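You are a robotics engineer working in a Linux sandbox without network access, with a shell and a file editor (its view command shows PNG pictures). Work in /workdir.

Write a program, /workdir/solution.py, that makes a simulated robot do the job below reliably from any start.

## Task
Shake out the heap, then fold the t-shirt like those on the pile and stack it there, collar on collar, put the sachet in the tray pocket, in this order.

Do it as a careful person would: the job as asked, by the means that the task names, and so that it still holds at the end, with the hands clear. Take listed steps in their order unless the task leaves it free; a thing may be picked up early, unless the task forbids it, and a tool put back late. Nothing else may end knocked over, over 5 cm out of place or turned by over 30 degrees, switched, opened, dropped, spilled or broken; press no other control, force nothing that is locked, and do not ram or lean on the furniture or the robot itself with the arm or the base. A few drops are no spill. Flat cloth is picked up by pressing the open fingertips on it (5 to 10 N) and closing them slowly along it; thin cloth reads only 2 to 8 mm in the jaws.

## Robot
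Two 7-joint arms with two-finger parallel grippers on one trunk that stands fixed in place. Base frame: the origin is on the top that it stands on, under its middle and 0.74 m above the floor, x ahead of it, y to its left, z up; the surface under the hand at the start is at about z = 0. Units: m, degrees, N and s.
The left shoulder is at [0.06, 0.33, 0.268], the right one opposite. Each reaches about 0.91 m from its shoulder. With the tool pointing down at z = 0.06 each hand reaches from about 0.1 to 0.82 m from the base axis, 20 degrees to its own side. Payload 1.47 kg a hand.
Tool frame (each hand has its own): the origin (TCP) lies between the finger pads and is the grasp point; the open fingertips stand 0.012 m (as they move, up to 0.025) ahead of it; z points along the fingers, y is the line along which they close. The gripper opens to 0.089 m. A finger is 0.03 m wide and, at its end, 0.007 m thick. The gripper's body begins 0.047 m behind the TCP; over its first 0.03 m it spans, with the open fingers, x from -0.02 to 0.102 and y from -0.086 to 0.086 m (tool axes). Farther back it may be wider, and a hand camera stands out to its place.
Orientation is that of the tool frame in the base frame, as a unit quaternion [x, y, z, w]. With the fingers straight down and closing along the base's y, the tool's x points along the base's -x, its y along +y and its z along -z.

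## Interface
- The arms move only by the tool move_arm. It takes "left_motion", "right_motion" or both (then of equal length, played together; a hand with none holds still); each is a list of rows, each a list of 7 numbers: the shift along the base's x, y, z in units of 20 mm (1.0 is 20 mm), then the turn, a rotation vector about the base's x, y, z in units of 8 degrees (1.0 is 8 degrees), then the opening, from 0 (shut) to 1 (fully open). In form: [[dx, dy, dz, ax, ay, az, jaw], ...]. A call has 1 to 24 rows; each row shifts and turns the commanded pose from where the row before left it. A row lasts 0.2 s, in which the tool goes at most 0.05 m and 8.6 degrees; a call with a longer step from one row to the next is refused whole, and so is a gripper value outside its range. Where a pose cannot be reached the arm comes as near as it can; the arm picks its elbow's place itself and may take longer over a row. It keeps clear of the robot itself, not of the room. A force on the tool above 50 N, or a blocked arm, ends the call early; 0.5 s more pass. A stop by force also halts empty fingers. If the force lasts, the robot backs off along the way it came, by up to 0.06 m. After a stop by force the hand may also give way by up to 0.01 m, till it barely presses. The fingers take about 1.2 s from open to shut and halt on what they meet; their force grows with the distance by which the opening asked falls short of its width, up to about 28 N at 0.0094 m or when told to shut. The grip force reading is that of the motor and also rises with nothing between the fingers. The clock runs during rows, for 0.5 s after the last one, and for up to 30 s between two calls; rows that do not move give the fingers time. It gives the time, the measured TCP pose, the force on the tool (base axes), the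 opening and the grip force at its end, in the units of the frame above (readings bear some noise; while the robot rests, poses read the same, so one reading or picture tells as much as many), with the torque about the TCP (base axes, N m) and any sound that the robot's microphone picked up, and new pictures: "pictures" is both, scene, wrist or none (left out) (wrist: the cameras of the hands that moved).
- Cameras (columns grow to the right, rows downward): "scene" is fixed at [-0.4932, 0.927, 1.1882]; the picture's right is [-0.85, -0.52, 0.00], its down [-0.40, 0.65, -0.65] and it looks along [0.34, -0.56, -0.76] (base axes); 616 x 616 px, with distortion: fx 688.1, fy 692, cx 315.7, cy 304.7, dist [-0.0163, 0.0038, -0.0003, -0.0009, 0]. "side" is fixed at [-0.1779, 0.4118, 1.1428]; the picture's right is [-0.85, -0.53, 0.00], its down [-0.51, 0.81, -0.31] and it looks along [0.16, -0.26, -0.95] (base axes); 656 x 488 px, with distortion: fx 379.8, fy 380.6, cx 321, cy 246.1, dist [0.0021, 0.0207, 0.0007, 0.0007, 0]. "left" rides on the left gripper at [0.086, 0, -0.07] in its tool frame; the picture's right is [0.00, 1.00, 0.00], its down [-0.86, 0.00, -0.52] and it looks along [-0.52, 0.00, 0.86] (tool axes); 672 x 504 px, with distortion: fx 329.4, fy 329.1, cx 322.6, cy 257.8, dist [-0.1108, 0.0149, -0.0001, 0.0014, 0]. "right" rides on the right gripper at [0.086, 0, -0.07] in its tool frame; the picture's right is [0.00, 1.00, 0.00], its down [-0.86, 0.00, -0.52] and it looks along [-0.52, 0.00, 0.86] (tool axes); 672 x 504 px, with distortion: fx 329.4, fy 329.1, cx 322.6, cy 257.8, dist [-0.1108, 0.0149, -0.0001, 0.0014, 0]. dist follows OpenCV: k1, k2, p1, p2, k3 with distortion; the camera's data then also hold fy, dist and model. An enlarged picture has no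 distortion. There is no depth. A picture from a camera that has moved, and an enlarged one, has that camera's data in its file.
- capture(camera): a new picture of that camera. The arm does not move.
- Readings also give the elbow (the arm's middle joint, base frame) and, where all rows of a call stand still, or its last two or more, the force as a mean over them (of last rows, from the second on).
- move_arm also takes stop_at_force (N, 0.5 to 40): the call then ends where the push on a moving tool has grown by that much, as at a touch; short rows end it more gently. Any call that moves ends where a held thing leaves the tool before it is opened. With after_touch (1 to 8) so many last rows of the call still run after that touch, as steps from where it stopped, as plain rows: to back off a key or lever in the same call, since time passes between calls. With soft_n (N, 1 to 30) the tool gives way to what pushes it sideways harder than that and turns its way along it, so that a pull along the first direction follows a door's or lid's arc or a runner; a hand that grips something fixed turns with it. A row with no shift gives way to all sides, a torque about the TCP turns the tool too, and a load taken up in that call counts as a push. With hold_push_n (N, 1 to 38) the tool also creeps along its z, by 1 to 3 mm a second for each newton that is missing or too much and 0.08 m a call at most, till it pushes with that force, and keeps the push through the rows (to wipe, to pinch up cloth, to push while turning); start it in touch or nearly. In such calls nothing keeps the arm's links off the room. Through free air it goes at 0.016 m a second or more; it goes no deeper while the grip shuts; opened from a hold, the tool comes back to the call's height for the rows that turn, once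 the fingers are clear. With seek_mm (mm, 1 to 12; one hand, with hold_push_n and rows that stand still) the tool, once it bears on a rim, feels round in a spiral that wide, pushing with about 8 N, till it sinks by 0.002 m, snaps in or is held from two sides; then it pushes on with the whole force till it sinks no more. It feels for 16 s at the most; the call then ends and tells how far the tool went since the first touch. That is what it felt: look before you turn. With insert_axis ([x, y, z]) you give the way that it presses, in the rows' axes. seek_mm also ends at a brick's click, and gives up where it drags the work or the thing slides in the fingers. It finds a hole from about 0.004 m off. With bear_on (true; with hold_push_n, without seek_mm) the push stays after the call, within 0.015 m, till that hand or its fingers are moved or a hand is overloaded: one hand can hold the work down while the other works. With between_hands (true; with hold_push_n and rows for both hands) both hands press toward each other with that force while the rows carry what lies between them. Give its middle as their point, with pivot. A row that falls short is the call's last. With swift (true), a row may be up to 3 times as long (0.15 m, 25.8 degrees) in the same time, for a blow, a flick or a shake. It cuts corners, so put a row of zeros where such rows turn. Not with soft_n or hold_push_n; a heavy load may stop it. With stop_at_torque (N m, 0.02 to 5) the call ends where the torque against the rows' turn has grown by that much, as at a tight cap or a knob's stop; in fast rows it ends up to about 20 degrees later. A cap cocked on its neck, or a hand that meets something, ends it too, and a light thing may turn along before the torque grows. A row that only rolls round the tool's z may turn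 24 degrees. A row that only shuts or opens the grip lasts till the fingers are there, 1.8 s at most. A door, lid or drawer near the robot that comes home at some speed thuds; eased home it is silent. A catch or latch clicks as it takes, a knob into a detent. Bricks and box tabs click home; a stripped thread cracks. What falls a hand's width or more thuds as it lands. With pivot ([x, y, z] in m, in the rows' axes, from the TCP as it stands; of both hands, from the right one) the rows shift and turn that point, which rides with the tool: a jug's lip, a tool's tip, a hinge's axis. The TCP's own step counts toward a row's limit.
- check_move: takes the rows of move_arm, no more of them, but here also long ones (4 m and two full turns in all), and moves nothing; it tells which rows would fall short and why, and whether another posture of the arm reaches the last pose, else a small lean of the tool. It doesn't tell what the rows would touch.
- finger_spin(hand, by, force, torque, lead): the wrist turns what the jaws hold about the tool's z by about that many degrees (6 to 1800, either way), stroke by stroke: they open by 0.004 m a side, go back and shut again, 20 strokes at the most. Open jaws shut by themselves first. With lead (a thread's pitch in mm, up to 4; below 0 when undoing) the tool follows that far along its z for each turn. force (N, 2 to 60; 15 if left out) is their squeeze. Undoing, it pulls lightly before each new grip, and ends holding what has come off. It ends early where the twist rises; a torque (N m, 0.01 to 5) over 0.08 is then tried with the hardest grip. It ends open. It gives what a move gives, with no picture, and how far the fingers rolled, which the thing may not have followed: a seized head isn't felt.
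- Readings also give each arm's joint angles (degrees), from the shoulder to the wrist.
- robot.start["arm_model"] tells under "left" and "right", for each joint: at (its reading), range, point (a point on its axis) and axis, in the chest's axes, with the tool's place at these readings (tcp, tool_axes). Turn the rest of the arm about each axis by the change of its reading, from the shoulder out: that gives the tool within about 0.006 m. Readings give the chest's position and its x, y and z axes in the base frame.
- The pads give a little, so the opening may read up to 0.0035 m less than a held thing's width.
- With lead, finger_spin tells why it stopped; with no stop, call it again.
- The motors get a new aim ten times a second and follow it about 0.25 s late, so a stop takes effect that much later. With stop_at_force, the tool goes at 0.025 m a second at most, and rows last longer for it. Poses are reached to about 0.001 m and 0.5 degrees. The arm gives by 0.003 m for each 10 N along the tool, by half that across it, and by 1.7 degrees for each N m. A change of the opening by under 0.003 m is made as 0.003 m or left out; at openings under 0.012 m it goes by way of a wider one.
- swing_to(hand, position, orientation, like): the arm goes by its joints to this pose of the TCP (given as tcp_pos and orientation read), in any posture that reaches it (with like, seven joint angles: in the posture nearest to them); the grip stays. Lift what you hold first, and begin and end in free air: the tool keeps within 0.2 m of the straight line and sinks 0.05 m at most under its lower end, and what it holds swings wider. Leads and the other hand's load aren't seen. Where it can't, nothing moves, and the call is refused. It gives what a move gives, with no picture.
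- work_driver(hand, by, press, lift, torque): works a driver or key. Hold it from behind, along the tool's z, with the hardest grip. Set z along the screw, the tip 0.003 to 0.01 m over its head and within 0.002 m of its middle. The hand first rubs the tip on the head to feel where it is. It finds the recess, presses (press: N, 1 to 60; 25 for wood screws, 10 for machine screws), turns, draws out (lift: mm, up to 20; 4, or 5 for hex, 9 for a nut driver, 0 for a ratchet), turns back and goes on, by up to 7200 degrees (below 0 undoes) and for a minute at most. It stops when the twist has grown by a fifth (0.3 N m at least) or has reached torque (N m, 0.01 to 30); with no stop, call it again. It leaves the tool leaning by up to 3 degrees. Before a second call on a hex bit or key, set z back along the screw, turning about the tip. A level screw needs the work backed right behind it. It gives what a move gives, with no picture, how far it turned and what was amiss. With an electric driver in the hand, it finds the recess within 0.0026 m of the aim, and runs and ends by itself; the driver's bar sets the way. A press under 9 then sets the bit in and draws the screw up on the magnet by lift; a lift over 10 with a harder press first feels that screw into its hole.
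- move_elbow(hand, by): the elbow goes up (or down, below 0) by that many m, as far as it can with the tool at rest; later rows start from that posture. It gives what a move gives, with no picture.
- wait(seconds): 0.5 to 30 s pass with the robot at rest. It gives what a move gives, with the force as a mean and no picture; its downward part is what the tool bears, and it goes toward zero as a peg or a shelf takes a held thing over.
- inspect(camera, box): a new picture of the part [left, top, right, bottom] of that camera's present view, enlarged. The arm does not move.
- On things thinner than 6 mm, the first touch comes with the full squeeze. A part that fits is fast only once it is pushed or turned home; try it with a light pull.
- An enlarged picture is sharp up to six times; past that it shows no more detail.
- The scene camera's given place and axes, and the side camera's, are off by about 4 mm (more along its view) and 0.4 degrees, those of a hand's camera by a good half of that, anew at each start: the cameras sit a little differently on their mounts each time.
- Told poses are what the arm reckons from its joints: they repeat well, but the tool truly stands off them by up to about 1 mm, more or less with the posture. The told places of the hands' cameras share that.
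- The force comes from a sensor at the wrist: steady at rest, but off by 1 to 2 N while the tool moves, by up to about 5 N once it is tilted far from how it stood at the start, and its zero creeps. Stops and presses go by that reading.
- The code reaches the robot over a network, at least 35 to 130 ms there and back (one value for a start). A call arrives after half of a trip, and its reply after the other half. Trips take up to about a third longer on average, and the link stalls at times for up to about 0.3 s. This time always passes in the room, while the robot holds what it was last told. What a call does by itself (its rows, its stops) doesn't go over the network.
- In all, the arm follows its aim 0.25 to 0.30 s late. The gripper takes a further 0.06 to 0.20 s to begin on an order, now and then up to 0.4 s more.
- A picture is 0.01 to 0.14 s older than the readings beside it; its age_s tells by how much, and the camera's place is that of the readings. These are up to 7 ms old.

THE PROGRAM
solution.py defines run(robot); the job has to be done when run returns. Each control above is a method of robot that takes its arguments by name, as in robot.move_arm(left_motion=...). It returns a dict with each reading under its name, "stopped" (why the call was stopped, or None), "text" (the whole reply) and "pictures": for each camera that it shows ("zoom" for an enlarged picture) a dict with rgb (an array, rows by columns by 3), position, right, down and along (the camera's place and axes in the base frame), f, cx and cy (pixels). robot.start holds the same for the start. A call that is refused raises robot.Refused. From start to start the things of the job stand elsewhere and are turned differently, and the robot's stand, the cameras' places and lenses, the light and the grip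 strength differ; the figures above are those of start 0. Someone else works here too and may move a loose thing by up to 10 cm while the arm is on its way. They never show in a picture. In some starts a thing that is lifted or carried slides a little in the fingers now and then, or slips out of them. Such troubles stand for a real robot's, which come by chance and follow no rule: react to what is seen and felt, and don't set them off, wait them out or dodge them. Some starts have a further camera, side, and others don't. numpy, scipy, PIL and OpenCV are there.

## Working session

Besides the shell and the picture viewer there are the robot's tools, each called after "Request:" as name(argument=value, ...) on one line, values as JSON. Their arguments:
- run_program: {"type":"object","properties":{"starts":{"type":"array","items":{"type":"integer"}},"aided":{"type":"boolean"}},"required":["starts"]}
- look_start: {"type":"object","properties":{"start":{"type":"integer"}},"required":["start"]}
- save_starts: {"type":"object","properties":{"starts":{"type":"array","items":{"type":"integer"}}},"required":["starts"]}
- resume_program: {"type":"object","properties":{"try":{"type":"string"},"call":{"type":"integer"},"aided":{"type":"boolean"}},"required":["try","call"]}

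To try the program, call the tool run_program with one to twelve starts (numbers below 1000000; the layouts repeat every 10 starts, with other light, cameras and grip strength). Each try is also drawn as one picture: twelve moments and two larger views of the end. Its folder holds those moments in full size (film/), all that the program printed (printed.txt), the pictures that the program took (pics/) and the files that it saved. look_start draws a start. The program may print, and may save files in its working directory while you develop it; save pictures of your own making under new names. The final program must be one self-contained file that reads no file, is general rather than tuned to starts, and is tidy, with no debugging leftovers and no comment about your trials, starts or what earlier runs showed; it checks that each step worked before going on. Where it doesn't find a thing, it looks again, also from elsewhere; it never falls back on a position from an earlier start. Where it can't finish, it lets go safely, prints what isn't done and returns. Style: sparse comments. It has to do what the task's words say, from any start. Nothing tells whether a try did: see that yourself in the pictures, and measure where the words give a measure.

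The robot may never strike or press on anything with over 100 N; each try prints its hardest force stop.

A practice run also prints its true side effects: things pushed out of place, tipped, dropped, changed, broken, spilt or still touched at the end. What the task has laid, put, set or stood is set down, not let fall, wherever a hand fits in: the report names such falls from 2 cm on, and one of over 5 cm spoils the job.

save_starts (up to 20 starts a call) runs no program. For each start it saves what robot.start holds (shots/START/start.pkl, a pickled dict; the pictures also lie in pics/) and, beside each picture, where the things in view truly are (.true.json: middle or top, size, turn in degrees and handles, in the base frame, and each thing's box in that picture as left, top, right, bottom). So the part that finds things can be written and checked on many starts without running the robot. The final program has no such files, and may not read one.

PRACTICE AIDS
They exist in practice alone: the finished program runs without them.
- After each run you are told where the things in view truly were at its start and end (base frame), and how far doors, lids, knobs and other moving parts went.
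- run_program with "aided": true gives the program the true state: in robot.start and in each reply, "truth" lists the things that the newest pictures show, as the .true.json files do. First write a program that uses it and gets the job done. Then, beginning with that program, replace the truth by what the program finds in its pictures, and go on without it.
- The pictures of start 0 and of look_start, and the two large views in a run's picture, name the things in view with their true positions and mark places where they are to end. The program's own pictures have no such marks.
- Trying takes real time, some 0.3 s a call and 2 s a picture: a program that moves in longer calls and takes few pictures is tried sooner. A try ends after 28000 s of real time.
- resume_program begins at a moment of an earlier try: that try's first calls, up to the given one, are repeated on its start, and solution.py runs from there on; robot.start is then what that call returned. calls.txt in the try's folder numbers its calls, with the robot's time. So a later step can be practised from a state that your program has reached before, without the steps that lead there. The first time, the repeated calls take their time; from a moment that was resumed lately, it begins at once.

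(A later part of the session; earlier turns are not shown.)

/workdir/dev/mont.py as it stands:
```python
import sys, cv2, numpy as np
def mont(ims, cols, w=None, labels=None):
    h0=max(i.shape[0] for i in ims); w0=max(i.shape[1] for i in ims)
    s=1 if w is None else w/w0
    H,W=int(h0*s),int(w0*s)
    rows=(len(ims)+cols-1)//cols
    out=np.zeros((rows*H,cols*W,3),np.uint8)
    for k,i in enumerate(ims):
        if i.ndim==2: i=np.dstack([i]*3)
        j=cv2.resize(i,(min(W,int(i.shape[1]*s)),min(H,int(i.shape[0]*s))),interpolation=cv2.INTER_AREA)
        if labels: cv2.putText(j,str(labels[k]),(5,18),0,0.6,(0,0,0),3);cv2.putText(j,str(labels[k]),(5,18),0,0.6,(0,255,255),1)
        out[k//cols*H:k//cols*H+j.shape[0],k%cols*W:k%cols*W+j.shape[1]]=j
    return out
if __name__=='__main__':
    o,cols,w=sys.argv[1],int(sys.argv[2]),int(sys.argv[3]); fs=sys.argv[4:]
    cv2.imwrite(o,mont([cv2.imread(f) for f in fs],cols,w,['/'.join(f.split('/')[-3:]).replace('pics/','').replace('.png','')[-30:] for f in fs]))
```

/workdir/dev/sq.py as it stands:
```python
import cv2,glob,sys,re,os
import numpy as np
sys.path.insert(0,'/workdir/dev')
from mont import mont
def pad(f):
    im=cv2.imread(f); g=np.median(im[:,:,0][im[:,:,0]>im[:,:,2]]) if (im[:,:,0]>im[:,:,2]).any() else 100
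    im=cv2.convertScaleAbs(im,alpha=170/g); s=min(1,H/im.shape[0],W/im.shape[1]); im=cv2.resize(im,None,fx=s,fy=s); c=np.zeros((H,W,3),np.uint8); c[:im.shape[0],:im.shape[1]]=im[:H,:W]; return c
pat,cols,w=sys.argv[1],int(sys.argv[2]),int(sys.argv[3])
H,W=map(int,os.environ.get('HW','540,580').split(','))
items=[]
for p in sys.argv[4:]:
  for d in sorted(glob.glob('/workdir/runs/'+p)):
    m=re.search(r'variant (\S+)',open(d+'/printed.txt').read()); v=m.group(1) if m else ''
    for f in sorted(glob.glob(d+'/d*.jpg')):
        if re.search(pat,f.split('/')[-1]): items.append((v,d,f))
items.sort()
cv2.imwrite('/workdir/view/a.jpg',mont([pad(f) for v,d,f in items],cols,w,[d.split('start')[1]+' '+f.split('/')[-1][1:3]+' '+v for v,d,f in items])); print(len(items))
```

Request:
run_program(starts=[80,81,82,83,84,85,86,87,88,89,90,91])

```text
start 80: the program ran to its end; ended at 326 s after 170 calls; force stops 0; side effects: none; picture: runs/037_start80/film.png
truly, at the start (base frame, m): blue t-shirt middle [0.323, -0.261, 0.028], its own corners (two of the hem, then the upper outer ends) [[0.26, -0.244, 0.002], [0.29, -0.331, 0.002], [0.32, -0.357, 0.001], [0.278, -0.179, 0.001]], the middle of its top edge [0.423, -0.28, 0.002], 20% lying open; sachet middle [0.075, -0.155, 0.011], turned -110.0 degrees; tray pocket top [0.001, 0.541, 0.008], turned 92.0 degrees
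truly, at the end (base frame, m): blue t-shirt middle [0.152, 0.548, 0.062], its own corners (two of the hem, then the upper outer ends) [[0.223, 0.589, 0.063], [0.233, 0.515, 0.056], [0.187, 0.593, 0.068], [0.153, 0.598, 0.059]], the middle of its top edge [0.276, 0.556, 0.051], 28% lying open; sachet middle [-0.002, 0.587, 0.019], turned 1.0 degrees; tray pocket top [0.001, 0.541, 0.008], turned 92.0 degrees; folded t-shirt middle [0.168, 0.544, 0.039], turned -88.0 degrees; linen tray middle [0.126, 0.545, 0.013], turned -88.0 degrees; folded t-shirt middle [0.177, 0.547, 0.018], turned -89.0 degrees
Done.

start 81: the program ran to its end; ended at 320 s after 172 calls; force stops 0; side effects: none; picture: runs/037_start81/film.png
truly, at the start (base frame, m): blue t-shirt middle [0.325, -0.181, 0.028], its own corners (two of the hem, then the upper outer ends) [[0.259, -0.176, 0.002], [0.305, -0.256, 0.002], [0.34, -0.276, 0.001], [0.265, -0.109, 0.001]], the middle of its top edge [0.426, -0.181, 0.002], 21% lying open; sachet middle [0.081, -0.141, 0.011], turned -115.0 degrees; tray pocket top [-0.014, 0.533, 0.008], turned 95.0 degrees
truly, at the end (base frame, m): blue t-shirt middle [0.139, 0.546, 0.062], its own corners (two of the hem, then the upper outer ends) [[0.212, 0.586, 0.06], [0.208, 0.525, 0.063], [0.176, 0.595, 0.068], [0.194, 0.52, 0.058]], the middle of its top edge [0.26, 0.561, 0.051], 28% lying open; sachet middle [-0.018, 0.582, 0.019], turned 4.0 degrees; tray pocket top [-0.014, 0.533, 0.008], turned 95.0 degrees; folded t-shirt middle [0.152, 0.546, 0.039], turned -84.0 degrees; linen tray middle [0.111, 0.545, 0.013], turned -85.0 degrees; folded t-shirt middle [0.161, 0.553, 0.018], turned -85.0 degrees
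Folding again: it found no way there; nothing moved
Done.

start 82: the program crashed; ended at 601 s after 302 calls; force stops 0; side effects: none; picture: runs/037_start82/film.png
truly, at the start (base frame, m): blue t-shirt middle [0.322, -0.241, 0.028], its own corners (two of the hem, then the upper outer ends) [[0.263, -0.212, 0.002], [0.276, -0.303, 0.002], [0.301, -0.335, 0.001], [0.293, -0.152, 0.001]], the middle of its top edge [0.417, -0.279, 0.002], 20% lying open; sachet middle [0.063, -0.142, 0.011], turned -123.0 degrees; tray pocket top [0.008, 0.574, 0.008], turned 88.0 degrees
truly, at the end (base frame, m): blue t-shirt middle [0.387, 0.024, 0.004], its own corners (two of the hem, then the upper outer ends) [[0.614, 0.186, 0.008], [0.612, -0.118, 0.011], [0.306, -0.156, 0.001], [0.253, 0.193, 0.002]], the middle of its top edge [0.188, 0.02, 0.002], 91% lying open; sachet middle [0.063, -0.142, 0.011], turned -123.0 degrees; tray pocket top [0.008, 0.574, 0.008], turned 88.0 degrees; folded t-shirt middle [0.174, 0.565, 0.039], turned -92.0 degrees; folded t-shirt middle [0.181, 0.565, 0.018], turned -93.0 degrees
Folding again: it found no way there; nothing moved
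Folding again: stopped in row 3 (left hand): the held thing left the tool; the commanded pose is now the measured one
call budget

start 83: the program ran to its end; ended at 346 s after 178 calls; force stops 0; side effects: none; picture: runs/037_start83/film.png
truly, at the start (base frame, m): blue t-shirt middle [0.326, -0.269, 0.028], its own corners (two of the hem, then the upper outer ends) [[0.264, -0.249, 0.002], [0.289, -0.337, 0.002], [0.318, -0.366, 0.001], [0.286, -0.185, 0.001]], the middle of its top edge [0.425, -0.294, 0.002], 20% lying open; sachet middle [0.097, -0.112, 0.011], turned -103.0 degrees; tray pocket top [-0.013, 0.545, 0.008], turned 100.0 degrees; lid board middle [0.519, 0.135, 0.746], turned -90.0 degrees
truly, at the end (base frame, m): blue t-shirt middle [0.144, 0.569, 0.062], its own corners (two of the hem, then the upper outer ends) [[0.218, 0.611, 0.062], [0.225, 0.548, 0.057], [0.173, 0.619, 0.069], [0.177, 0.6, 0.063]], the middle of its top edge [0.257, 0.59, 0.055], 27% lying open; sachet middle [-0.023, 0.582, 0.019], turned 9.0 degrees; tray pocket top [-0.013, 0.545, 0.008], turned 100.0 degrees; folded t-shirt middle [0.152, 0.57, 0.039], turned -80.0 degrees; linen tray middle [0.111, 0.566, 0.013], turned -80.0 degrees; folded t-shirt middle [0.161, 0.579, 0.018], turned -81.0 degrees
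Folding again: it found no way there; nothing moved
Done.

start 84: the program ran to its end; ended at 329 s after 164 calls; force stops 0; side effects: none; picture: runs/037_start84/film.png
truly, at the start (base frame, m): blue t-shirt middle [0.336, -0.162, 0.028], its own corners (two of the hem, then the upper outer ends) [[0.272, -0.146, 0.002], [0.304, -0.233, 0.002], [0.335, -0.259, 0.001], [0.289, -0.081, 0.001]], the middle of its top edge [0.436, -0.179, 0.002], 20% lying open; sachet middle [0.11, -0.163, 0.011], turned -64.0 degrees; tray pocket top [-0.015, 0.571, 0.008], turned 93.0 degrees
truly, at the end (base frame, m): blue t-shirt middle [0.143, 0.573, 0.062], its own corners (two of the hem, then the upper outer ends) [[0.229, 0.607, 0.055], [0.213, 0.542, 0.063], [0.176, 0.621, 0.063], [0.195, 0.562, 0.055]], the middle of its top edge [0.26, 0.574, 0.051], 26% lying open; sachet middle [-0.016, 0.583, 0.019], turned -178.0 degrees; tray pocket top [-0.015, 0.571, 0.008], turned 93.0 degrees; folded t-shirt middle [0.152, 0.577, 0.039], turned -86.0 degrees; linen tray middle [0.11, 0.577, 0.013], turned -87.0 degrees; folded t-shirt middle [0.161, 0.581, 0.018], turned -88.0 degrees
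Done.

start 85: the program ran to its end; ended at 316 s after 165 calls; force stops 0; side effects: none; picture: runs/037_start85/film.png
truly, at the start (base frame, m): blue t-shirt middle [0.339, -0.179, 0.028], its own corners (two of the hem, then the upper outer ends) [[0.278, -0.157, 0.002], [0.3, -0.246, 0.002], [0.329, -0.275, 0.001], [0.301, -0.094, 0.001]], the middle of its top edge [0.437, -0.206, 0.002], 20% lying open; sachet middle [0.072, -0.156, 0.011], turned -75.0 degrees; tray pocket top [0.022, 0.523, 0.008], turned 106.0 degrees
truly, at the end (base frame, m): blue t-shirt middle [0.171, 0.568, 0.063], its own corners (two of the hem, then the upper outer ends) [[0.249, 0.613, 0.056], [0.252, 0.551, 0.06], [0.181, 0.614, 0.065], [0.176, 0.603, 0.056]], the middle of its top edge [0.285, 0.605, 0.051], 27% lying open; sachet middle [0.006, 0.598, 0.019], turned -170.0 degrees; tray pocket top [0.021, 0.527, 0.008], turned 105.0 degrees; folded t-shirt middle [0.182, 0.568, 0.039], turned -74.0 degrees; linen tray middle [0.141, 0.56, 0.013], turned -75.0 degrees; folded t-shirt middle [0.19, 0.576, 0.018], turned -75.0 degrees
Done.

start 86: the program crashed; ended at 656 s after 301 calls; force stops 0; side effects: none; picture: runs/037_start86/film.png
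truly, at the start (base frame, m): blue t-shirt middle [0.345, -0.198, 0.028], its own corners (two of the hem, then the upper outer ends) [[0.281, -0.183, 0.002], [0.314, -0.269, 0.002], [0.345, -0.295, 0.001], [0.297, -0.118, 0.001]], the middle of its top edge [0.446, -0.214, 0.002], 20% lying open; sachet middle [0.092, -0.159, 0.011], turned -86.0 degrees; tray pocket top [0.019, 0.575, 0.008], turned 88.0 degrees
truly, at the end (base frame, m): blue t-shirt middle [0.381, 0.041, 0.005], its own corners (two of the hem, then the upper outer ends) [[0.611, 0.177, 0.012], [0.593, -0.113, 0.014], [0.27, -0.171, 0.005], [0.26, 0.205, 0.001]], the middle of its top edge [0.183, 0.052, 0.002], 91% lying open; sachet middle [0.092, -0.159, 0.011], turned -86.0 degrees; tray pocket top [0.019, 0.575, 0.008], turned 88.0 degrees; crank wheel middle [0.434, 0.2, 0.775], turned -90.0 degrees; lid board middle [0.519, 0.135, 0.746], turned -90.0 degrees
call budget

start 87: the program ran to its end; ended at 341 s after 171 calls; force stops 0; side effects: none; picture: runs/037_start87/film.png
truly, at the start (base frame, m): blue t-shirt middle [0.342, -0.175, 0.028], its own corners (two of the hem, then the upper outer ends) [[0.281, -0.15, 0.002], [0.3, -0.24, 0.002], [0.327, -0.27, 0.001], [0.307, -0.088, 0.001]], the middle of its top edge [0.438, -0.206, 0.002], 21% lying open; sachet middle [0.076, -0.141, 0.011], turned -95.0 degrees; tray pocket top [-0.006, 0.576, 0.008], turned 88.0 degrees; crank wheel middle [0.434, 0.2, 0.775], turned -90.0 degrees; lid board middle [0.519, 0.135, 0.746], turned -90.0 degrees
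truly, at the end (base frame, m): blue t-shirt middle [0.146, 0.568, 0.062], its own corners (two of the hem, then the upper outer ends) [[0.219, 0.597, 0.058], [0.209, 0.53, 0.06], [0.182, 0.607, 0.064], [0.199, 0.566, 0.054]], the middle of its top edge [0.273, 0.562, 0.051], 28% lying open; sachet middle [-0.009, 0.586, 0.019], turned 178.0 degrees; tray pocket top [-0.006, 0.576, 0.008], turned 88.0 degrees; folded t-shirt middle [0.161, 0.569, 0.039], turned -91.0 degrees; linen tray middle [0.119, 0.573, 0.013], turned -92.0 degrees; folded t-shirt middle [0.168, 0.569, 0.018], turned -92.0 degrees
Done.

start 88: the program crashed; ended at 664 s after 301 calls; force stops 0; side effects: cookout tee is still touched; picture: runs/037_start88/film.png
truly, at the start (base frame, m): blue t-shirt middle [0.353, -0.16, 0.028], its own corners (two of the hem, then the upper outer ends) [[0.288, -0.159, 0.002], [0.338, -0.236, 0.002], [0.374, -0.255, 0.001], [0.29, -0.092, 0.001]], the middle of its top edge [0.455, -0.155, 0.002], 20% lying open; sachet middle [0.163, -0.142, 0.011], turned -110.0 degrees; tray pocket top [0.025, 0.549, 0.008], turned 88.0 degrees; crank wheel middle [0.484, 0.2, 0.775], turned -90.0 degrees
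truly, at the end (base frame, m): blue t-shirt middle [0.475, 0.008, 0.007], its own corners (two of the hem, then the upper outer ends) [[0.255, -0.12, 0.002], [0.291, 0.182, 0.01], [0.565, 0.219, 0.017], [0.518, -0.124, 0.021]], the middle of its top edge [0.535, -0.025, 0.005], 73% lying open; sachet middle [0.153, -0.144, 0.011], turned -111.0 degrees; tray pocket top [0.025, 0.549, 0.008], turned 88.0 degrees
Shaking out again: stopped in row 4 (left hand): the held thing left the tool; the commanded pose is now the measured one
call budget

start 89: the program ran to its end; ended at 322 s after 171 calls; force stops 0; side effects: none; picture: runs/037_start89/film.png
truly, at the start (base frame, m): blue t-shirt middle [0.36, -0.195, 0.028], its own corners (two of the hem, then the upper outer ends) [[0.295, -0.198, 0.002], [0.35, -0.272, 0.002], [0.388, -0.288, 0.001], [0.292, -0.131, 0.001]], the middle of its top edge [0.461, -0.182, 0.002], 20% lying open; sachet middle [0.069, -0.125, 0.011], turned -103.0 degrees; tray pocket top [-0.011, 0.545, 0.008], turned 99.0 degrees; crank wheel middle [0.434, 0.2, 0.775], turned -90.0 degrees; lid board middle [0.519, 0.135, 0.746], turned -90.0 degrees
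truly, at the end (base frame, m): blue t-shirt middle [0.145, 0.564, 0.061], its own corners (two of the hem, then the upper outer ends) [[0.204, 0.595, 0.056], [0.215, 0.536, 0.061], [0.184, 0.616, 0.072], [0.176, 0.619, 0.059]], the middle of its top edge [0.272, 0.567, 0.051], 29% lying open; sachet middle [-0.017, 0.581, 0.019], turned 8.0 degrees; tray pocket top [-0.011, 0.545, 0.008], turned 99.0 degrees; folded t-shirt middle [0.154, 0.569, 0.039], turned -80.0 degrees; linen tray middle [0.113, 0.565, 0.013], turned -81.0 degrees; folded t-shirt middle [0.163, 0.577, 0.018], turned -82.0 degrees
Done.

start 90: the program crashed; ended at 652 s after 302 calls; force stops 0; side effects: cookout tee is still touched; picture: runs/037_start90/film.png
truly, at the start (base frame, m): blue t-shirt middle [0.323, -0.261, 0.028], its own corners (two of the hem, then the upper outer ends) [[0.26, -0.244, 0.002], [0.29, -0.331, 0.002], [0.32, -0.357, 0.001], [0.278, -0.179, 0.001]], the middle of its top edge [0.423, -0.28, 0.002], 20% lying open; sachet middle [0.075, -0.155, 0.011], turned -110.0 degrees; tray pocket top [0.001, 0.541, 0.008], turned 92.0 degrees
truly, at the end (base frame, m): blue t-shirt middle [0.393, 0.071, 0.006], its own corners (two of the hem, then the upper outer ends) [[0.582, 0.21, 0.005], [0.609, -0.039, 0.003], [0.299, -0.08, 0.001], [0.304, 0.258, 0.004]], the middle of its top edge [0.233, 0.07, 0.002], 78% lying open; sachet middle [0.075, -0.155, 0.011], turned -110.0 degrees; tray pocket top [0.001, 0.541, 0.008], turned 92.0 degrees; folded t-shirt middle [0.168, 0.544, 0.039], turned -88.0 degrees; folded t-shirt middle [0.177, 0.547, 0.018], turned -89.0 degrees; linen tray middle [0.126, 0.545, 0.013], turned -88.0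 degrees
call budget

start 91: the program crashed; ended at 613 s after 301 calls; force stops 0; side effects: none; picture: runs/037_start91/film.png
truly, at the start (base frame, m): blue t-shirt middle [0.325, -0.181, 0.028], its own corners (two of the hem, then the upper outer ends) [[0.259, -0.176, 0.002], [0.305, -0.256, 0.002], [0.34, -0.276, 0.001], [0.265, -0.109, 0.001]], the middle of its top edge [0.426, -0.181, 0.002], 21% lying open; sachet middle [0.081, -0.141, 0.011], turned -115.0 degrees; tray pocket top [-0.014, 0.533, 0.008], turned 95.0 degrees
truly, at the end (base frame, m): blue t-shirt middle [0.433, 0.05, 0.008], its own corners (two of the hem, then the upper outer ends) [[0.431, 0.191, 0.021], [0.555, 0.204, 0.009], [0.572, -0.134, 0.011], [0.206, 0.103, 0.001]], the middle of its top edge [0.341, -0.111, 0.002], 73% lying open; sachet middle [0.081, -0.141, 0.011], turned -115.0 degrees; tray pocket top [-0.014, 0.533, 0.008], turned 95.0 degrees
call budget
```

```bash
cd /workdir; for s in 82 86 88 90 91; do echo == $s; grep -v -E "collar|wads|hem grips|span" runs/037_start$s/log.txt | cut -c1-215 | sed 's/frame: F//; s/corners: {[^}]*}, //'; done
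```

```text
== 82
@4 wall 0.698
@8 d01 pile {([0.17  0.568] -0.6), width: 0.180, length: 0.226, z: 0.036, fill: 0.948, out: 0.002, motif: [-0.07   0.003]}
@11 d02 spread [0.028, None]
@13 d03 ends {right: [[ 0.314 -0.329], 88.150, 190], left: [[ 0.274 -0.148], 308.531, 218.531]}
@29 d04 spread [0.098, {([0.307 0.012] -176.0), face_up: True, score: 0.816}]
@48 d05 spread [0.139, {([0.607 0.022] 0.0), face_up: False, score: 0.988}]
@48 flat {turn: 0.178, mid: [0.606 0.022], length: 0.433, lo: [0.879 0.874], hi: [0.887 0.888], slope: 0.042, sleeves: [1.284, 1.010], narrowest: 0.880, area: 0.139}
@48 smooth 1
@54 smooth -1
@64 d06 spread [0.142, {([0.597 0.017] 0.0), face_up: False, score: 0.952}]
@64 flat {turn: -1.660, mid: [0.594 0.014], length: 0.423, lo: [0.882 0.881], hi: [0.89  0.907], slope: 0.045, sleeves: [1.366, 1.379], narrowest: 0.884, area: 0.142}
@64 side -1 {right: [0.209, 0.127], left: [-0.070, 0.212]}
@65 refused swing_to left [0.284, -0.212, 0.150] it found no way there; nothing moved
@65 FAILED it found no way there; nothing moved
@70 d07 spread [0.142, {([0.597 0.017] 0.0), face_up: False, score: 0.952}]
@70 flat {turn: -1.677, mid: [0.594 0.015], length: 0.423, lo: [0.882 0.882], hi: [0.89  0.908], slope: 0.045, sleeves: [1.365, 1.377], narrowest: 0.884, area: 0.142}
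@70 side -1 {right: [0.209, 0.127], left: [-0.070, 0.212]}
@82 d08 side [-0.007 -0.004 -0.004 -0.007 -0.009 -0.01  -0.01  -0.011]
@82 side 1 {left: [0.209, 0.127], right: [-0.079, 0.210]}
@83 tight -0.056
@94 d09 side [0.002 0.004 0.007 0.005 0.003 0.002 0.005 0.005]
@94 across -2.294 [0.596 0.018] [0.17  0.035]
@102 park for left {left: -0.009, right: -0.014}
@107 d10 packet {([0.53  0.022] -1.5), width: 0.184, length: 0.219, z: 0.022, fill: 0.930, out: 0.005, motif: [-0.061 -0.005]}
@112 d11 pile {([0.171 0.568] -0.8), width: 0.179, length: 0.225, z: 0.038, fill: 0.949, out: 0.002, motif: [-0.07   0.003]}
@117 FAILED stopped in row 3 (left hand): the held thing left the tool; the commanded pose is now the measured one
@123 d12 spread [0.041, None]
@125 drag out left [0.376 0.558]
@137 d13 spread [0.032, None]
@137 park for left {left: -0.088}
@140 d14 ends {right: [[ 0.378 -0.032], 48.706, 138.706], left: [[0.568 0.048], 172.296, 262.296]}
@156 d15 spread [0.045, None]
@156 park for left {left: -0.077}
@159 d16 ends {right: [[ 0.566 -0.072], 130.647, 220.647], left: [[0.352 0.169], 333.714, 243.714]}
@175 d17 spread [0.099, {([ 0.447 -0.173] -84.0), face_up: False, score: 0.720}]
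@194 d18 spread [0.106, {([0.262 0.062] -172.0), face_up: False, score: 0.719}]
@194 d19 ends {right: [[ 0.592 -0.1  ], 113.865, 203.865], left: [[ 0.29  -0.047], 48.703, 138.703]}
@210 d20 spread [0.130, {([0.442 0.237] 80.0), face_up: True, score: 0.858}]
@229 d21 spread [0.129, {([0.602 0.032] -4.0), face_up: False, score: 0.947}]
@229 flat {turn: -1.612, mid: [0.602 0.035], length: 0.428, lo: [0.875 0.862], hi: [0.883 0.88 ], slope: 0.042, sleeves: [0.968, 0.969], narrowest: 0.868, area: 0.129}
@229 smooth 1
@235 smooth -1
@245 d22 spread [0.123, {([0.562 0.057] 4.0), face_up: False, score: 0.944}]
@245 flat {turn: 3.528, mid: [0.563 0.056], length: 0.391, lo: [0.862 0.857], hi: [0.888 0.892], slope: 0.050, sleeves: [0.989, 1.377], narrowest: 0.859, area: 0.123}
@264 d23 spread [0.137, {([0.622 0.027] 0.0), face_up: False, score: 0.960}]
@264 flat {turn: 0.533, mid: [0.62  0.028], length: 0.434, lo: [0.883 0.876], hi: [0.889 0.889], slope: 0.036, sleeves: [1.058, 1.036], narrowest: 0.880, area: 0.137}
@264 smooth 1
@270 smooth -1
@280 d24 spread [0.129, {([ 0.592 -0.018] 4.0), face_up: False, score: 0.937}]
@280 flat {turn: 1.274, mid: [ 0.589 -0.021], length: 0.402, lo: [0.854 0.871], hi: [0.884 0.945], slope: 0.034, sleeves: [1.096, 1.098], narrowest: 0.877, area: 0.129}
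@299 d25 spread [0.138, {([0.607 0.032] 0.0), face_up: False, score: 0.895}]
@299 flat {turn: 1.208, mid: [0.601 0.031], length: 0.425, lo: [0.884 0.882], hi: [0.894 0.9  ], slope: 0.039, sleeves: [1.137, 1.076], narrowest: 0.886, area: 0.138}
@299 smooth 1
== 86
@4 wall 0.696
@8 d01 pile {([0.184 0.569] 0.5), width: 0.175, length: 0.223, z: 0.036, fill: 0.965, out: 0.021, motif: [-0.068  0.003]}
@11 d02 spread [0.028, None]
@13 d03 ends {right: [[ 0.354 -0.29 ], 101.224, 191.224], left: [[ 0.276 -0.126], 321.337, 231.337]}
@29 d04 spread [0.057, None]
@29 d05 ends {right: [[ 0.556 -0.106], 123.864, 213.864], left: [[0.381 0.163], 337.995, 247.995]}
@45 d06 spread [0.102, None]
@45 d07 ends {right: [[0.272 0.111], 329.690, 239.690], left: [[0.573 0.231], 224.519, 134.519]}
@61 d08 spread [0.102, None]
@61 d09 ends {right: [[0.215 0.1  ], 308.403, 218.403], left: [[0.458 0.208], 279.615, 189.615]}
@77 d10 spread [0.100, None]
@77 d11 ends {right: [[0.194 0.008], 350.327, 260.327], left: [[0.349 0.216], 296.839, 206.839]}
@93 d12 spread [0.110, None]
@93 d13 ends {right: [[0.169 0.014], 349.638, 259.638], left: [[0.332 0.195], 300.157, 210.157]}
@109 d14 spread [0.111, None]
@109 d15 ends {right: [[0.217 0.086], 311.820, 221.820], left: [[0.582 0.189], 210.313, 120.313]}
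@125 d16 spread [0.091, None]
@125 d17 ends {right: [[0.315 0.135], 295.096, 205.096], left: [[0.554 0.218], 249.695, 159.695]}
@141 d18 spread [0.093, None]
@141 d19 ends {right: [[0.241 0.115], 308.242, 218.242], left: [[0.59  0.157], 228.872, 138.872]}
@157 d20 spread [0.082, None]
@157 d21 ends {right: [[0.373 0.188], 283.113, 193.113], left: [[0.567 0.221], 258.908, 168.908]}
@173 d22 spread [0.084, None]
@173 d23 ends {right: [[0.246 0.118], 305.802, 215.802], left: [[0.557 0.166], 258.706, 168.706]}
@189 d24 spread [0.082, None]
@189 d25 ends {right: [[0.35  0.183], 307.960, 217.960], left: [[0.554 0.229], 258.973, 168.973]}
@205 d26 spread [0.089, None]
@205 d27 ends {right: [[0.245 0.133], 311.145, 221.145], left: [[0.594 0.169], 221.144, 131.144]}
@221 d28 spread [0.082, None]
@221 d29 ends {right: [[0.345 0.169], 308.989, 218.989], left: [[0.555 0.232], 261.791, 171.791]}
@237 d30 spread [0.088, None]
@237 d31 ends {right: [[0.25  0.124], 307.888, 217.888], left: [[0.59  0.172], 236.232, 146.232]}
@253 d32 spread [0.078, None]
@253 d33 ends {right: [[ 0.582 -0.159], 145.486, 235.486], left: [[0.375 0.167], 293.902, 203.902]}
@269 d34 spread [0.096, {([0.297 0.002] -176.0), face_up: False, score: 0.770}]
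@269 d35 ends {right: [[ 0.551 -0.188], 105.220, 195.220], left: [[ 0.318 -0.134], 48.356, 138.356]}
@285 d36 spread [0.088, {([0.427 0.202] 88.0), face_up: True, score: 0.847}]
== 88
@4 wall 0.720
@8 d01 pile {([0.189 0.54 ] -0.5), width: 0.178, length: 0.222, z: 0.036, fill: 0.948, out: 0.004, motif: [-0.067  0.003]}
@11 d02 spread [0.029, None]
@13 d03 ends {right: [[ 0.381 -0.252], 112.458, 202.458], left: [[ 0.269 -0.105], 333.198, 243.198]}
@29 d04 spread [0.096, {([0.317 0.027] -180.0), face_up: True, score: 0.849}]
@35 FAILED stopped in row 4 (left hand): the held thing left the tool; the commanded pose is now the measured one
@47 d05 spread [0.037, None]
@49 d06 ends {right: [[ 0.213 -0.135], 12.060, 102.060], left: [[0.425 0.055], 229.503, 139.503]}
@65 d07 spread [0.107, {([ 0.442 -0.163] -108.0), face_up: False, score: 0.698}]
@65 d08 ends {right: [[ 0.593 -0.164], 133.234, 223.234], left: [[0.594 0.237], 231.883, 141.883]}
@81 d09 spread [0.114, None]
@81 d10 ends {right: [[ 0.298 -0.105], 10.991, 100.991], left: [[0.582 0.217], 231.298, 141.298]}
@97 d11 spread [0.085, None]
@97 d12 ends {right: [[0.34  0.149], 324.092, 234.092], left: [[0.587 0.272], 241.005, 151.005]}
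@113 d13 spread [0.092, None]
@113 d14 ends {right: [[0.224 0.103], 331.781, 241.781], left: [[0.577 0.173], 253.575, 163.575]}
@129 d15 spread [0.083, None]
@129 d16 ends {right: [[ 0.6   -0.178], 141.469, 231.469], left: [[0.395 0.191], 306.273, 216.273]}
@145 d17 spread [0.097, {([0.317 0.017] -180.0), face_up: False, score: 0.776}]
@145 d18 ends {right: [[ 0.577 -0.199], 104.072, 194.072], left: [[ 0.337 -0.121], 45.092, 135.092]}
@161 d19 spread [0.096, {([0.447 0.212] 88.0), face_up: True, score: 0.768}]
@180 d20 spread [0.136, {([0.622 0.032] 0.0), face_up: False, score: 0.931}]
@180 flat {turn: -2.280, mid: [0.621 0.027], length: 0.427, lo: [0.857 0.881], hi: [0.885 0.89 ], slope: 0.036, sleeves: [1.130, 1.187], narrowest: 0.873, area: 0.136}
@180 smooth 1
@186 smooth -1
@196 d21 spread [0.131, {([0.602 0.062] -4.0), face_up: False, score: 0.951}]
@196 flat {turn: -6.807, mid: [0.6   0.062], length: 0.401, lo: [0.84  0.875], hi: [0.887 0.939], slope: 0.033, sleeves: [1.109, 1.362], narrowest: 0.881, area: 0.131}
@215 d22 spread [0.138, {([0.647 0.037] 0.0), face_up: False, score: 0.924}]
@215 flat {turn: -2.470, mid: [0.643 0.032], length: 0.428, lo: [0.863 0.89 ], hi: [0.897 0.91 ], slope: 0.036, sleeves: [1.090, 1.222], narrowest: 0.886, area: 0.138}
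@215 smooth 1
@221 smooth -1
@231 d23 spread [0.128, {([0.617 0.012] 0.0), face_up: False, score: 0.943}]
@231 flat {turn: -2.794, mid: [0.614 0.006], length: 0.400, lo: [0.873 0.88 ], hi: [0.889 0.901], slope: 0.038, sleeves: [1.148, 1.130], narrowest: 0.878, area: 0.128}
@250 d24 spread [0.136, {([0.627 0.032] 0.0), face_up: False, score: 0.932}]
@250 flat {turn: 0.411, mid: [0.621 0.034], length: 0.419, lo: [0.88  0.879], hi: [0.886 0.885], slope: 0.036, sleeves: [1.139, 1.147], narrowest: 0.882, area: 0.136}
@250 smooth 1
@256 smooth -1
@266 d25 spread [0.066, None]
@266 d26 ends {right: [[ 0.264 -0.078], 331.177, 241.177], left: [[0.485 0.064], 241.283, 151.283]}
@282 d27 spread [0.083, None]
@282 d28 ends {right: [[ 0.552 -0.164], 100.614, 190.614], left: [[ 0.309 -0.111], 5.233, 275.233]}
@298 d29 spread [0.109, {([0.267 0.032] 172.0), face_up: False, score: 0.939}]
@298 d30 ends {right: [[ 0.591 -0.151], 143.778, 233.778], left: [[ 0.266 -0.113], 38.583, 128.583]}
== 90
@4 wall 0.700
@8 d01 pile {([0.165 0.543] 3.8), width: 0.180, length: 0.228, z: 0.036, fill: 0.952, out: 0.003, motif: [-0.071  0.003]}
@11 d02 spread [0.028, None]
@13 d03 ends {right: [[ 0.335 -0.351], 98.951, 190], left: [[ 0.261 -0.181], 319.105, 229.105]}
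@29 d04 spread [0.057, None]
@29 d05 ends {right: [[ 0.571 -0.098], 123.611, 213.611], left: [[0.388 0.069], 31.183, 121.183]}
@45 d06 spread [0.128, {([0.467 0.212] 76.0), face_up: False, score: 0.819}]
@45 d07 ends {right: [[0.198 0.009], 326.762, 236.762], left: [[0.321 0.22 ], 306.826, 216.826]}
@61 d08 spread [0.113, {([0.462 0.202] 76.0), face_up: True, score: 0.847}]
@62 tight -0.072
@80 d09 spread [0.136, {([0.607 0.012] -4.0), face_up: False, score: 0.934}]
@80 flat {turn: -2.088, mid: [0.607 0.021], length: 0.434, lo: [0.836 0.825], hi: [0.86  0.898], slope: 0.038, sleeves: [1.015, 1.138], narrowest: 0.831, area: 0.136}
@99 d10 spread [0.137, {([0.602 0.027] 4.0), face_up: False, score: 0.930}]
@99 flat {turn: 1.901, mid: [0.601 0.025], length: 0.433, lo: [0.853 0.848], hi: [0.875 0.894], slope: 0.033, sleeves: [1.024, 1.152], narrowest: 0.853, area: 0.137}
@99 smooth 1
@105 smooth -1
@115 d11 spread [0.137, {([0.592 0.027] 4.0), face_up: False, score: 0.959}]
@115 flat {turn: 2.401, mid: [0.592 0.025], length: 0.423, lo: [0.872 0.87 ], hi: [0.882 0.891], slope: 0.037, sleeves: [1.040, 1.356], narrowest: 0.873, area: 0.137}
@115 smooth 1
@125 d12 spread [0.136, {([0.592 0.037] 4.0), face_up: False, score: 0.931}]
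@125 flat {turn: 2.915, mid: [0.59  0.033], length: 0.422, lo: [0.866 0.868], hi: [0.877 0.88 ], slope: 0.036, sleeves: [1.018, 1.353], narrowest: 0.868, area: 0.136}
@144 d13 spread [0.138, {([0.597 0.017] -4.0), face_up: False, score: 0.935}]
@144 flat {turn: -2.356, mid: [0.595 0.022], length: 0.433, lo: [0.866 0.865], hi: [0.88  0.881], slope: 0.037, sleeves: [1.040, 1.132], narrowest: 0.867, area: 0.138}
@144 smooth 1
@150 smooth -1
@160 d14 spread [0.109, None]
@160 d15 ends {right: [[ 0.548 -0.184], 140.116, 230.116], left: [[ 0.199 -0.076], 359.413, 269.413]}
@176 d16 spread [0.082, None]
@176 d17 ends {right: [[0.399 0.232], 326.444, 236.444], left: [[0.577 0.251], 223.740, 133.740]}
@177 tight -0.060
@188 refused swing_to left [0.303, 0.160, 0.415] it found no way there; nothing moved
@193 d18 spread [0.080, None]
@193 d19 ends {right: [[0.175 0.138], 316.358, 226.358], left: [[0.584 0.086], 210.257, 120.257]}
@209 d20 spread [0.078, None]
@209 d21 ends {right: [[ 0.364 -0.068], 16.908, 106.908], left: [[0.45  0.225], 317.448, 227.448]}
@225 d22 spread [0.116, {([ 0.452 -0.158] -76.0), face_up: False, score: 0.732}]
@244 d23 spread [0.118, {([0.622 0.022] -4.0), face_up: False, score: 0.856}]
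@244 flat {turn: -3.155, mid: [0.618 0.021], length: 0.410, lo: [0.827 0.794], hi: [0.859 0.856], slope: 0.045, sleeves: [0.916, 0.871], narrowest: 0.815, area: 0.118}
@263 d24 spread [0.119, {([0.627 0.047] -4.0), face_up: False, score: 0.909}]
@263 flat {turn: -1.470, mid: [0.624 0.049], length: 0.416, lo: [0.823 0.825], hi: [0.852 0.855], slope: 0.043, sleeves: [0.886, 0.901], narrowest: 0.825, area: 0.119}
@282 d25 spread [0.120, {([0.632 0.032] -4.0), face_up: False, score: 0.969}]
@282 flat {turn: -1.969, mid: [0.631 0.035], length: 0.415, lo: [0.857 0.83 ], hi: [0.878 0.88 ], slope: 0.041, sleeves: [0.853, 0.889], narrowest: 0.843, area: 0.120}
@282 smooth 1
@288 smooth -1
@298 d26 spread [0.114, None]
@298 d27 ends {right: [[0.237 0.035], 6.740, 96.740], left: [[0.33  0.259], 276.628, 186.628]}
== 91
@4 wall 0.706
@8 d01 pile {([0.152 0.55 ] 7.6), width: 0.177, length: 0.225, z: 0.038, fill: 0.947, out: 0.003, motif: [-0.07   0.003]}
@11 d02 spread [0.029, None]
@13 d03 ends {right: [[ 0.353 -0.269], 110.290, 200.290], left: [[ 0.247 -0.116], 330.764, 240.764]}
@29 d04 spread [0.057, None]
@29 d05 ends {right: [[ 0.566 -0.102], 125.223, 215.223], left: [[0.394 0.082], 18.094, 288.094]}
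@45 d06 spread [0.126, None]
@45 d07 ends {right: [[ 0.182 -0.024], 357.541, 267.541], left: [[0.357 0.241], 302.490, 212.490]}
@61 d08 spread [0.129, {([0.462 0.232] 76.0), face_up: True, score: 0.841}]
@62 tight -0.077
@80 d09 spread [0.132, {([0.607 0.037] 0.0), face_up: False, score: 0.955}]
@80 flat {turn: 0.321, mid: [0.606 0.041], length: 0.428, lo: [0.853 0.873], hi: [0.872 0.9  ], slope: 0.056, sleeves: [1.178, 1.055], narrowest: 0.869, area: 0.132}
@80 smooth 1
@86 smooth -1
@96 d10 spread [0.129, {([0.582 0.082] 0.0), face_up: False, score: 0.897}]
@96 flat {turn: 0.447, mid: [0.579 0.09 ], length: 0.396, lo: [0.843 0.846], hi: [0.852 0.927], slope: 0.044, sleeves: [1.262, 1.424], narrowest: 0.848, area: 0.129}
@115 d11 spread [0.136, {([0.602 0.022] 0.0), face_up: False, score: 0.918}]
@115 flat {turn: 0.862, mid: [0.594 0.026], length: 0.420, lo: [0.859 0.861], hi: [0.874 0.881], slope: 0.036, sleeves: [1.053, 1.332], narrowest: 0.864, area: 0.136}
@115 smooth 1
@125 d12 spread [0.130, {([0.592 0.052] 4.0), face_up: False, score: 0.939}]
@125 flat {turn: 1.997, mid: [0.595 0.05 ], length: 0.412, lo: [0.841 0.858], hi: [0.87  0.899], slope: 0.034, sleeves: [0.986, 1.336], narrowest: 0.864, area: 0.130}
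@125 smooth 1
@135 d13 spread [0.134, {([0.597 0.047] 0.0), face_up: False, score: 0.931}]
@135 flat {turn: 1.204, mid: [0.595 0.05 ], length: 0.416, lo: [0.861 0.859], hi: [0.873 0.907], slope: 0.032, sleeves: [1.047, 1.355], narrowest: 0.864, area: 0.134}
@154 d14 spread [0.136, {([0.617 0.027] 0.0), face_up: False, score: 0.926}]
@154 flat {turn: 1.147, mid: [0.613 0.027], length: 0.421, lo: [0.863 0.877], hi: [0.884 0.893], slope: 0.033, sleeves: [1.044, 1.292], narrowest: 0.874, area: 0.136}
@154 smooth 1
@164 d15 spread [0.135, {([0.612 0.032] 0.0), face_up: False, score: 0.920}]
@164 flat {turn: 1.498, mid: [0.607 0.035], length: 0.414, lo: [0.869 0.881], hi: [0.889 0.906], slope: 0.036, sleeves: [1.039, 1.324], narrowest: 0.882, area: 0.135}
@164 smooth 1
@174 d16 spread [0.135, {([0.612 0.037] 0.0), face_up: False, score: 0.920}]
@174 flat {turn: 1.521, mid: [0.608 0.038], length: 0.414, lo: [0.872 0.879], hi: [0.889 0.901], slope: 0.036, sleeves: [1.047, 1.325], narrowest: 0.882, area: 0.135}
@193 d17 spread [0.135, {([0.617 0.027] 0.0), face_up: False, score: 0.929}]
@193 flat {turn: 1.862, mid: [0.613 0.03 ], length: 0.421, lo: [0.868 0.875], hi: [0.885 0.9  ], slope: 0.033, sleeves: [1.054, 1.151], narrowest: 0.878, area: 0.135}
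@193 smooth 1
@199 smooth -1
@209 d18 spread [0.135, {([0.607 0.032] 4.0), face_up: False, score: 0.886}]
@209 flat {turn: 2.453, mid: [0.603 0.029], length: 0.411, lo: [0.88  0.876], hi: [0.893 0.909], slope: 0.036, sleeves: [1.091, 1.379], narrowest: 0.881, area: 0.135}
@209 smooth 1
@219 d19 spread [0.129, {([0.592 0.062] -4.0), face_up: False, score: 0.945}]
@219 flat {turn: -5.440, mid: [0.59 0.06], length: 0.403, lo: [0.866 0.885], hi: [0.886 0.918], slope: 0.054, sleeves: [1.051, 1.383], narrowest: 0.885, area: 0.129}
@219 d20 ends {right: [[ 0.283 -0.141], 80.776, 170.776], left: [[0.589 0.204], 219.536, 129.536]}
@235 d21 spread [0.101, None]
@235 d22 ends {right: [[0.297 0.137], 324.465, 234.465], left: [[0.577 0.267], 244.185, 154.185]}
@251 d23 spread [0.112, None]
@251 d24 ends {right: [[0.188 0.022], 340.818, 250.818], left: [[0.311 0.193], 324.601, 234.601]}
@267 d25 spread [0.120, None]
@267 d26 ends {right: [[0.191 0.074], 339.649, 249.649], left: [[0.354 0.229], 299.578, 209.578]}
@283 d27 spread [0.112, None]
@283 d28 ends {right: [[0.192 0.044], 348.776, 258.776], left: [[0.374 0.207], 280.611, 190.611]}
@299 d29 spread [0.108, None]
@299 d30 ends {right: [[0.224 0.111], 328.197, 238.197], left: [[0.572 0.202], 206.530, 116.530]}
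```

```bash
cd /workdir; python dev/sq.py 'd0[2-9]|d1[0-3]' 6 330 '037_start86' '037_start90' '037_start91'; for s in 80 81 83 84 85 87 89; do echo == $s; grep -E "flat|smooth|packet|stacked|FAILED|refused|in pocket" runs/037_start$s/log.txt | cut -c1-215 | sed 's/frame: F//; s/corners: {[^}]*}, //; s/lo: .*slope/slope/'; done
```

```text
36
== 80
@48 flat {turn: 1.883, mid: [0.604 0.025], length: 0.437, slope: 0.041, sleeves: [1.090, 1.298], narrowest: 0.894, area: 0.140}
@48 smooth 1
@54 smooth -1
@64 flat {turn: 1.133, mid: [0.595 0.02 ], length: 0.424, slope: 0.039, sleeves: [1.372, 1.340], narrowest: 0.891, area: 0.141}
@100 d09 packet {([0.531 0.018] -0.3), width: 0.186, length: 0.227, z: 0.022, fill: 0.925, out: 0.002, motif: [-0.06  -0.002]}
@112 d11 packet {([0.468 0.564] 4.5), width: 0.192, length: 0.225, z: 0.022, fill: 0.932, out: 0.002, motif: [-0.06  -0.001]}
@126 stacked [[0.002 0.001], 1.769, 0.076]
@170 in pocket [0.044 0.045] 90.065
== 81
@48 flat {turn: 2.424, mid: [0.602 0.031], length: 0.441, slope: 0.042, sleeves: [1.338, 1.312], narrowest: 0.861, area: 0.145}
@48 smooth -1
@58 flat {turn: 3.071, mid: [0.597 0.028], length: 0.430, slope: 0.038, sleeves: [1.368, 1.338], narrowest: 0.870, area: 0.144}
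@59 refused swing_to left [0.289, -0.215, 0.150] it found no way there; nothing moved
@59 FAILED it found no way there; nothing moved
@64 flat {turn: 3.095, mid: [0.597 0.028], length: 0.430, slope: 0.038, sleeves: [1.369, 1.339], narrowest: 0.873, area: 0.144}
@101 d10 packet {([0.53  0.025] 3.7), width: 0.182, length: 0.228, z: 0.022, fill: 0.945, out: 0.005, motif: [-0.062  0.003]}
@113 d12 packet {([0.459 0.588] 7.9), width: 0.183, length: 0.228, z: 0.022, fill: 0.953, out: 0.002, motif: [-0.061  0.003]}
@127 stacked [[0.003 0.001], -0.233, 0.074]
@171 in pocket [0.046 0.049] 89.313
== 83
@48 flat {turn: 1.451, mid: [0.6   0.026], length: 0.433, slope: 0.042, sleeves: [1.236, 1.234], narrowest: 0.880, area: 0.140}
@48 smooth 1
@54 smooth -1
@64 flat {turn: 0.781, mid: [0.592 0.031], length: 0.427, slope: 0.040, sleeves: [1.353, 1.393], narrowest: 0.882, area: 0.142}
@65 refused swing_to left [0.277, -0.209, 0.150] it found no way there; nothing moved
@65 FAILED it found no way there; nothing moved
@70 flat {turn: 0.867, mid: [0.592 0.031], length: 0.428, slope: 0.039, sleeves: [1.355, 1.391], narrowest: 0.882, area: 0.142}
@107 d10 packet {([0.519 0.028] 2.8), width: 0.176, length: 0.219, z: 0.022, fill: 0.947, out: 0.008, motif: [-0.063  0.003]}
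@119 d12 packet {([0.448 0.632] 12.2), width: 0.186, length: 0.223, z: 0.022, fill: 0.933, out: 0.005, motif: [-0.062  0.003]}
@133 stacked [[ 0.005 -0.002], -0.152, 0.080]
@177 in pocket [0.042 0.038] 90.291
== 84
@48 flat {turn: 2.210, mid: [0.598 0.033], length: 0.438, slope: 0.039, sleeves: [1.330, 1.325], narrowest: 0.867, area: 0.145}
@48 smooth -1
@58 flat {turn: 2.897, mid: [0.593 0.029], length: 0.427, slope: 0.036, sleeves: [1.357, 1.365], narrowest: 0.873, area: 0.143}
@94 d09 packet {([0.521 0.026] 4.2), width: 0.180, length: 0.223, z: 0.022, fill: 0.933, out: 0.004, motif: [-0.064  0.002]}
@106 d11 packet {([0.455 0.595] 5.3), width: 0.180, length: 0.223, z: 0.022, fill: 0.947, out: 0.002, motif: [-0.062  0.002]}
@120 stacked [[ 0.005 -0.004], -1.971, 0.076]
@164 in pocket [0.045 0.013] 89.726
== 85
@48 flat {turn: 2.023, mid: [0.597 0.03 ], length: 0.440, slope: 0.040, sleeves: [1.341, 1.317], narrowest: 0.881, area: 0.146}
@48 smooth -1
@58 flat {turn: 2.967, mid: [0.592 0.024], length: 0.429, slope: 0.036, sleeves: [1.392, 1.352], narrowest: 0.885, area: 0.144}
@94 d09 packet {([0.526 0.022] 4.2), width: 0.178, length: 0.223, z: 0.022, fill: 0.916, out: 0.006, motif: [-0.06   0.005]}
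@106 d11 packet {([0.471 0.656] 15.9), width: 0.188, length: 0.228, z: 0.022, fill: 0.903, out: 0.002, motif: [-0.065  0.006]}
@120 stacked [[0.006 0.   ], -2.130, 0.082]
@165 in pocket [0.051 0.072] 85.452
== 87
@48 flat {turn: 0.831, mid: [0.601 0.028], length: 0.436, slope: 0.039, sleeves: [1.079, 1.305], narrowest: 0.881, area: 0.139}
@48 smooth 1
@54 smooth -1
@64 flat {turn: -0.185, mid: [0.59  0.013], length: 0.418, slope: 0.040, sleeves: [1.383, 1.351], narrowest: 0.873, area: 0.137}
@100 d09 packet {([0.529 0.016] 0.0), width: 0.183, length: 0.224, z: 0.022, fill: 0.947, out: 0.002, motif: [-0.057  0.003]}
@112 d11 packet {([0.466 0.568] 1.6), width: 0.184, length: 0.226, z: 0.022, fill: 0.953, out: 0.003, motif: [-0.059  0.004]}
@126 stacked [[ 0.004 -0.002], -1.142, 0.078]
@171 in pocket [0.042 0.01 ] 90.615
== 89
@48 flat {turn: 2.036, mid: [0.611 0.025], length: 0.447, slope: 0.042, sleeves: [1.325, 1.036], narrowest: 0.873, area: 0.144}
@48 smooth 1
@54 smooth -1
@64 flat {turn: 0.521, mid: [0.602 0.021], length: 0.429, slope: 0.037, sleeves: [1.384, 1.375], narrowest: 0.878, area: 0.146}
@101 d09 packet {([0.538 0.02 ] 0.5), width: 0.186, length: 0.230, z: 0.022, fill: 0.949, out: 0.003, motif: [-0.058  0.002]}
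@113 d11 packet {([0.456 0.626] 11.9), width: 0.193, length: 0.231, z: 0.022, fill: 0.939, out: 0.002, motif: [-0.059  0.004]}
@127 stacked [[ 0.005 -0.005], -4.789, 0.074]
@171 in pocket [0.045 0.037] 89.474
```

View /workdir/view/a.jpg

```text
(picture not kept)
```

```bash
cd /workdir; HW=500,540 python dev/sq.py 'd05|d06|d99|d1[34]_pile|d(09|10)_packet' 5 390 '037_start8[013457]' '037_start89'; for s in 80 81 82 83 84 85 86 87 88 89 90 91; do echo $s $(grep -m1 span runs/037_start$s/log.txt) $(grep -A2 -E "^@(1[6-9]|2[0-2]) " runs/037_start$s/trace.txt | grep -E "^ +[lr] " | sed -E 's/.*w=([0-9.]+).*/\1/' | tr '\n' ' '); done
```

```text
37
80 @22 span 0.415 0.0451 0.0451 0.0025 0.0031 0.002 0.0031 0.002 0.0031 0.002 0.0031 0.002 0.0031 0.002 0.0031 0.0025
81 @22 span 0.412 0.0449 0.0456 0.0023 0.0036 0.0023 0.0036 0.0023 0.0036 0.0023 0.0036 0.0023 0.0036 0.0023 0.0036 0.0023
82 @22 span 0.422 0.0448 0.0455 0.0024 0.0046 0.0024 0.0046 0.0024 0.0049 0.0024 0.0046 0.0024 0.0046 0.0024 0.0049 0.0024
83 @22 span 0.428 0.0456 0.0452 0.0023 0.0075 0.0023 0.0036 0.0023 0.004 0.0023 0.0036 0.0023 0.0036 0.0023 0.004 0.0023
84 @22 span 0.418 0.0449 0.0453 0.0028 0.0039 0.0023 0.0037 0.0023 0.0039 0.0023 0.0037 0.0023 0.0037 0.0023 0.0039 0.0023
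85 @22 span 0.423 0.0449 0.0456 0.0023 0.0035 0.0023 0.0035 0.0023 0.0035 0.0023 0.0035 0.0023 0.0035 0.0023 0.0035 0.0023
86 @22 span 0.283 0.0456 0.0448 0.0021 0.0032 0.0021 0.0032 0.0021 0.0032 0.0021 0.0032 0.0021 0.0032 0.0021 0.0032 0.0021
87 @22 span 0.417 0.0451 0.0451 0.0026 0.0035 0.0026 0.0035 0.0026 0.0035 0.0026 0.0035 0.0026 0.0035 0.0026 0.0035 0.0026
88 @22 span 0.436 0.0452 0.0455 0.006 0.0067 0.002 0.0035 0.002 0.0035 0.002 0.0035 0.002 0.0035 0.002 0.0035 0.002
89 @22 span 0.421 0.0456 0.0456 0.002 0.0041 0.002 0.0041 0.0024 0.0041 0.002 0.0041 0.002 0.0041 0.0024 0.0041 0.0024
90 @22 span 0.270 0.0448 0.0456 0.0032 0.0036 0.0028 0.0036 0.0032 0.0036 0.0028 0.0036 0.0028 0.0036 0.0032 0.0036 0.0028
91 @22 span 0.278 0.0453 0.045 0.0025 0.0077 0.0025 0.004 0.0025 0.004 0.0025 0.0037 0.0025 0.0037 0.0025 0.004 0.0025
```

View /workdir/view/a.jpg

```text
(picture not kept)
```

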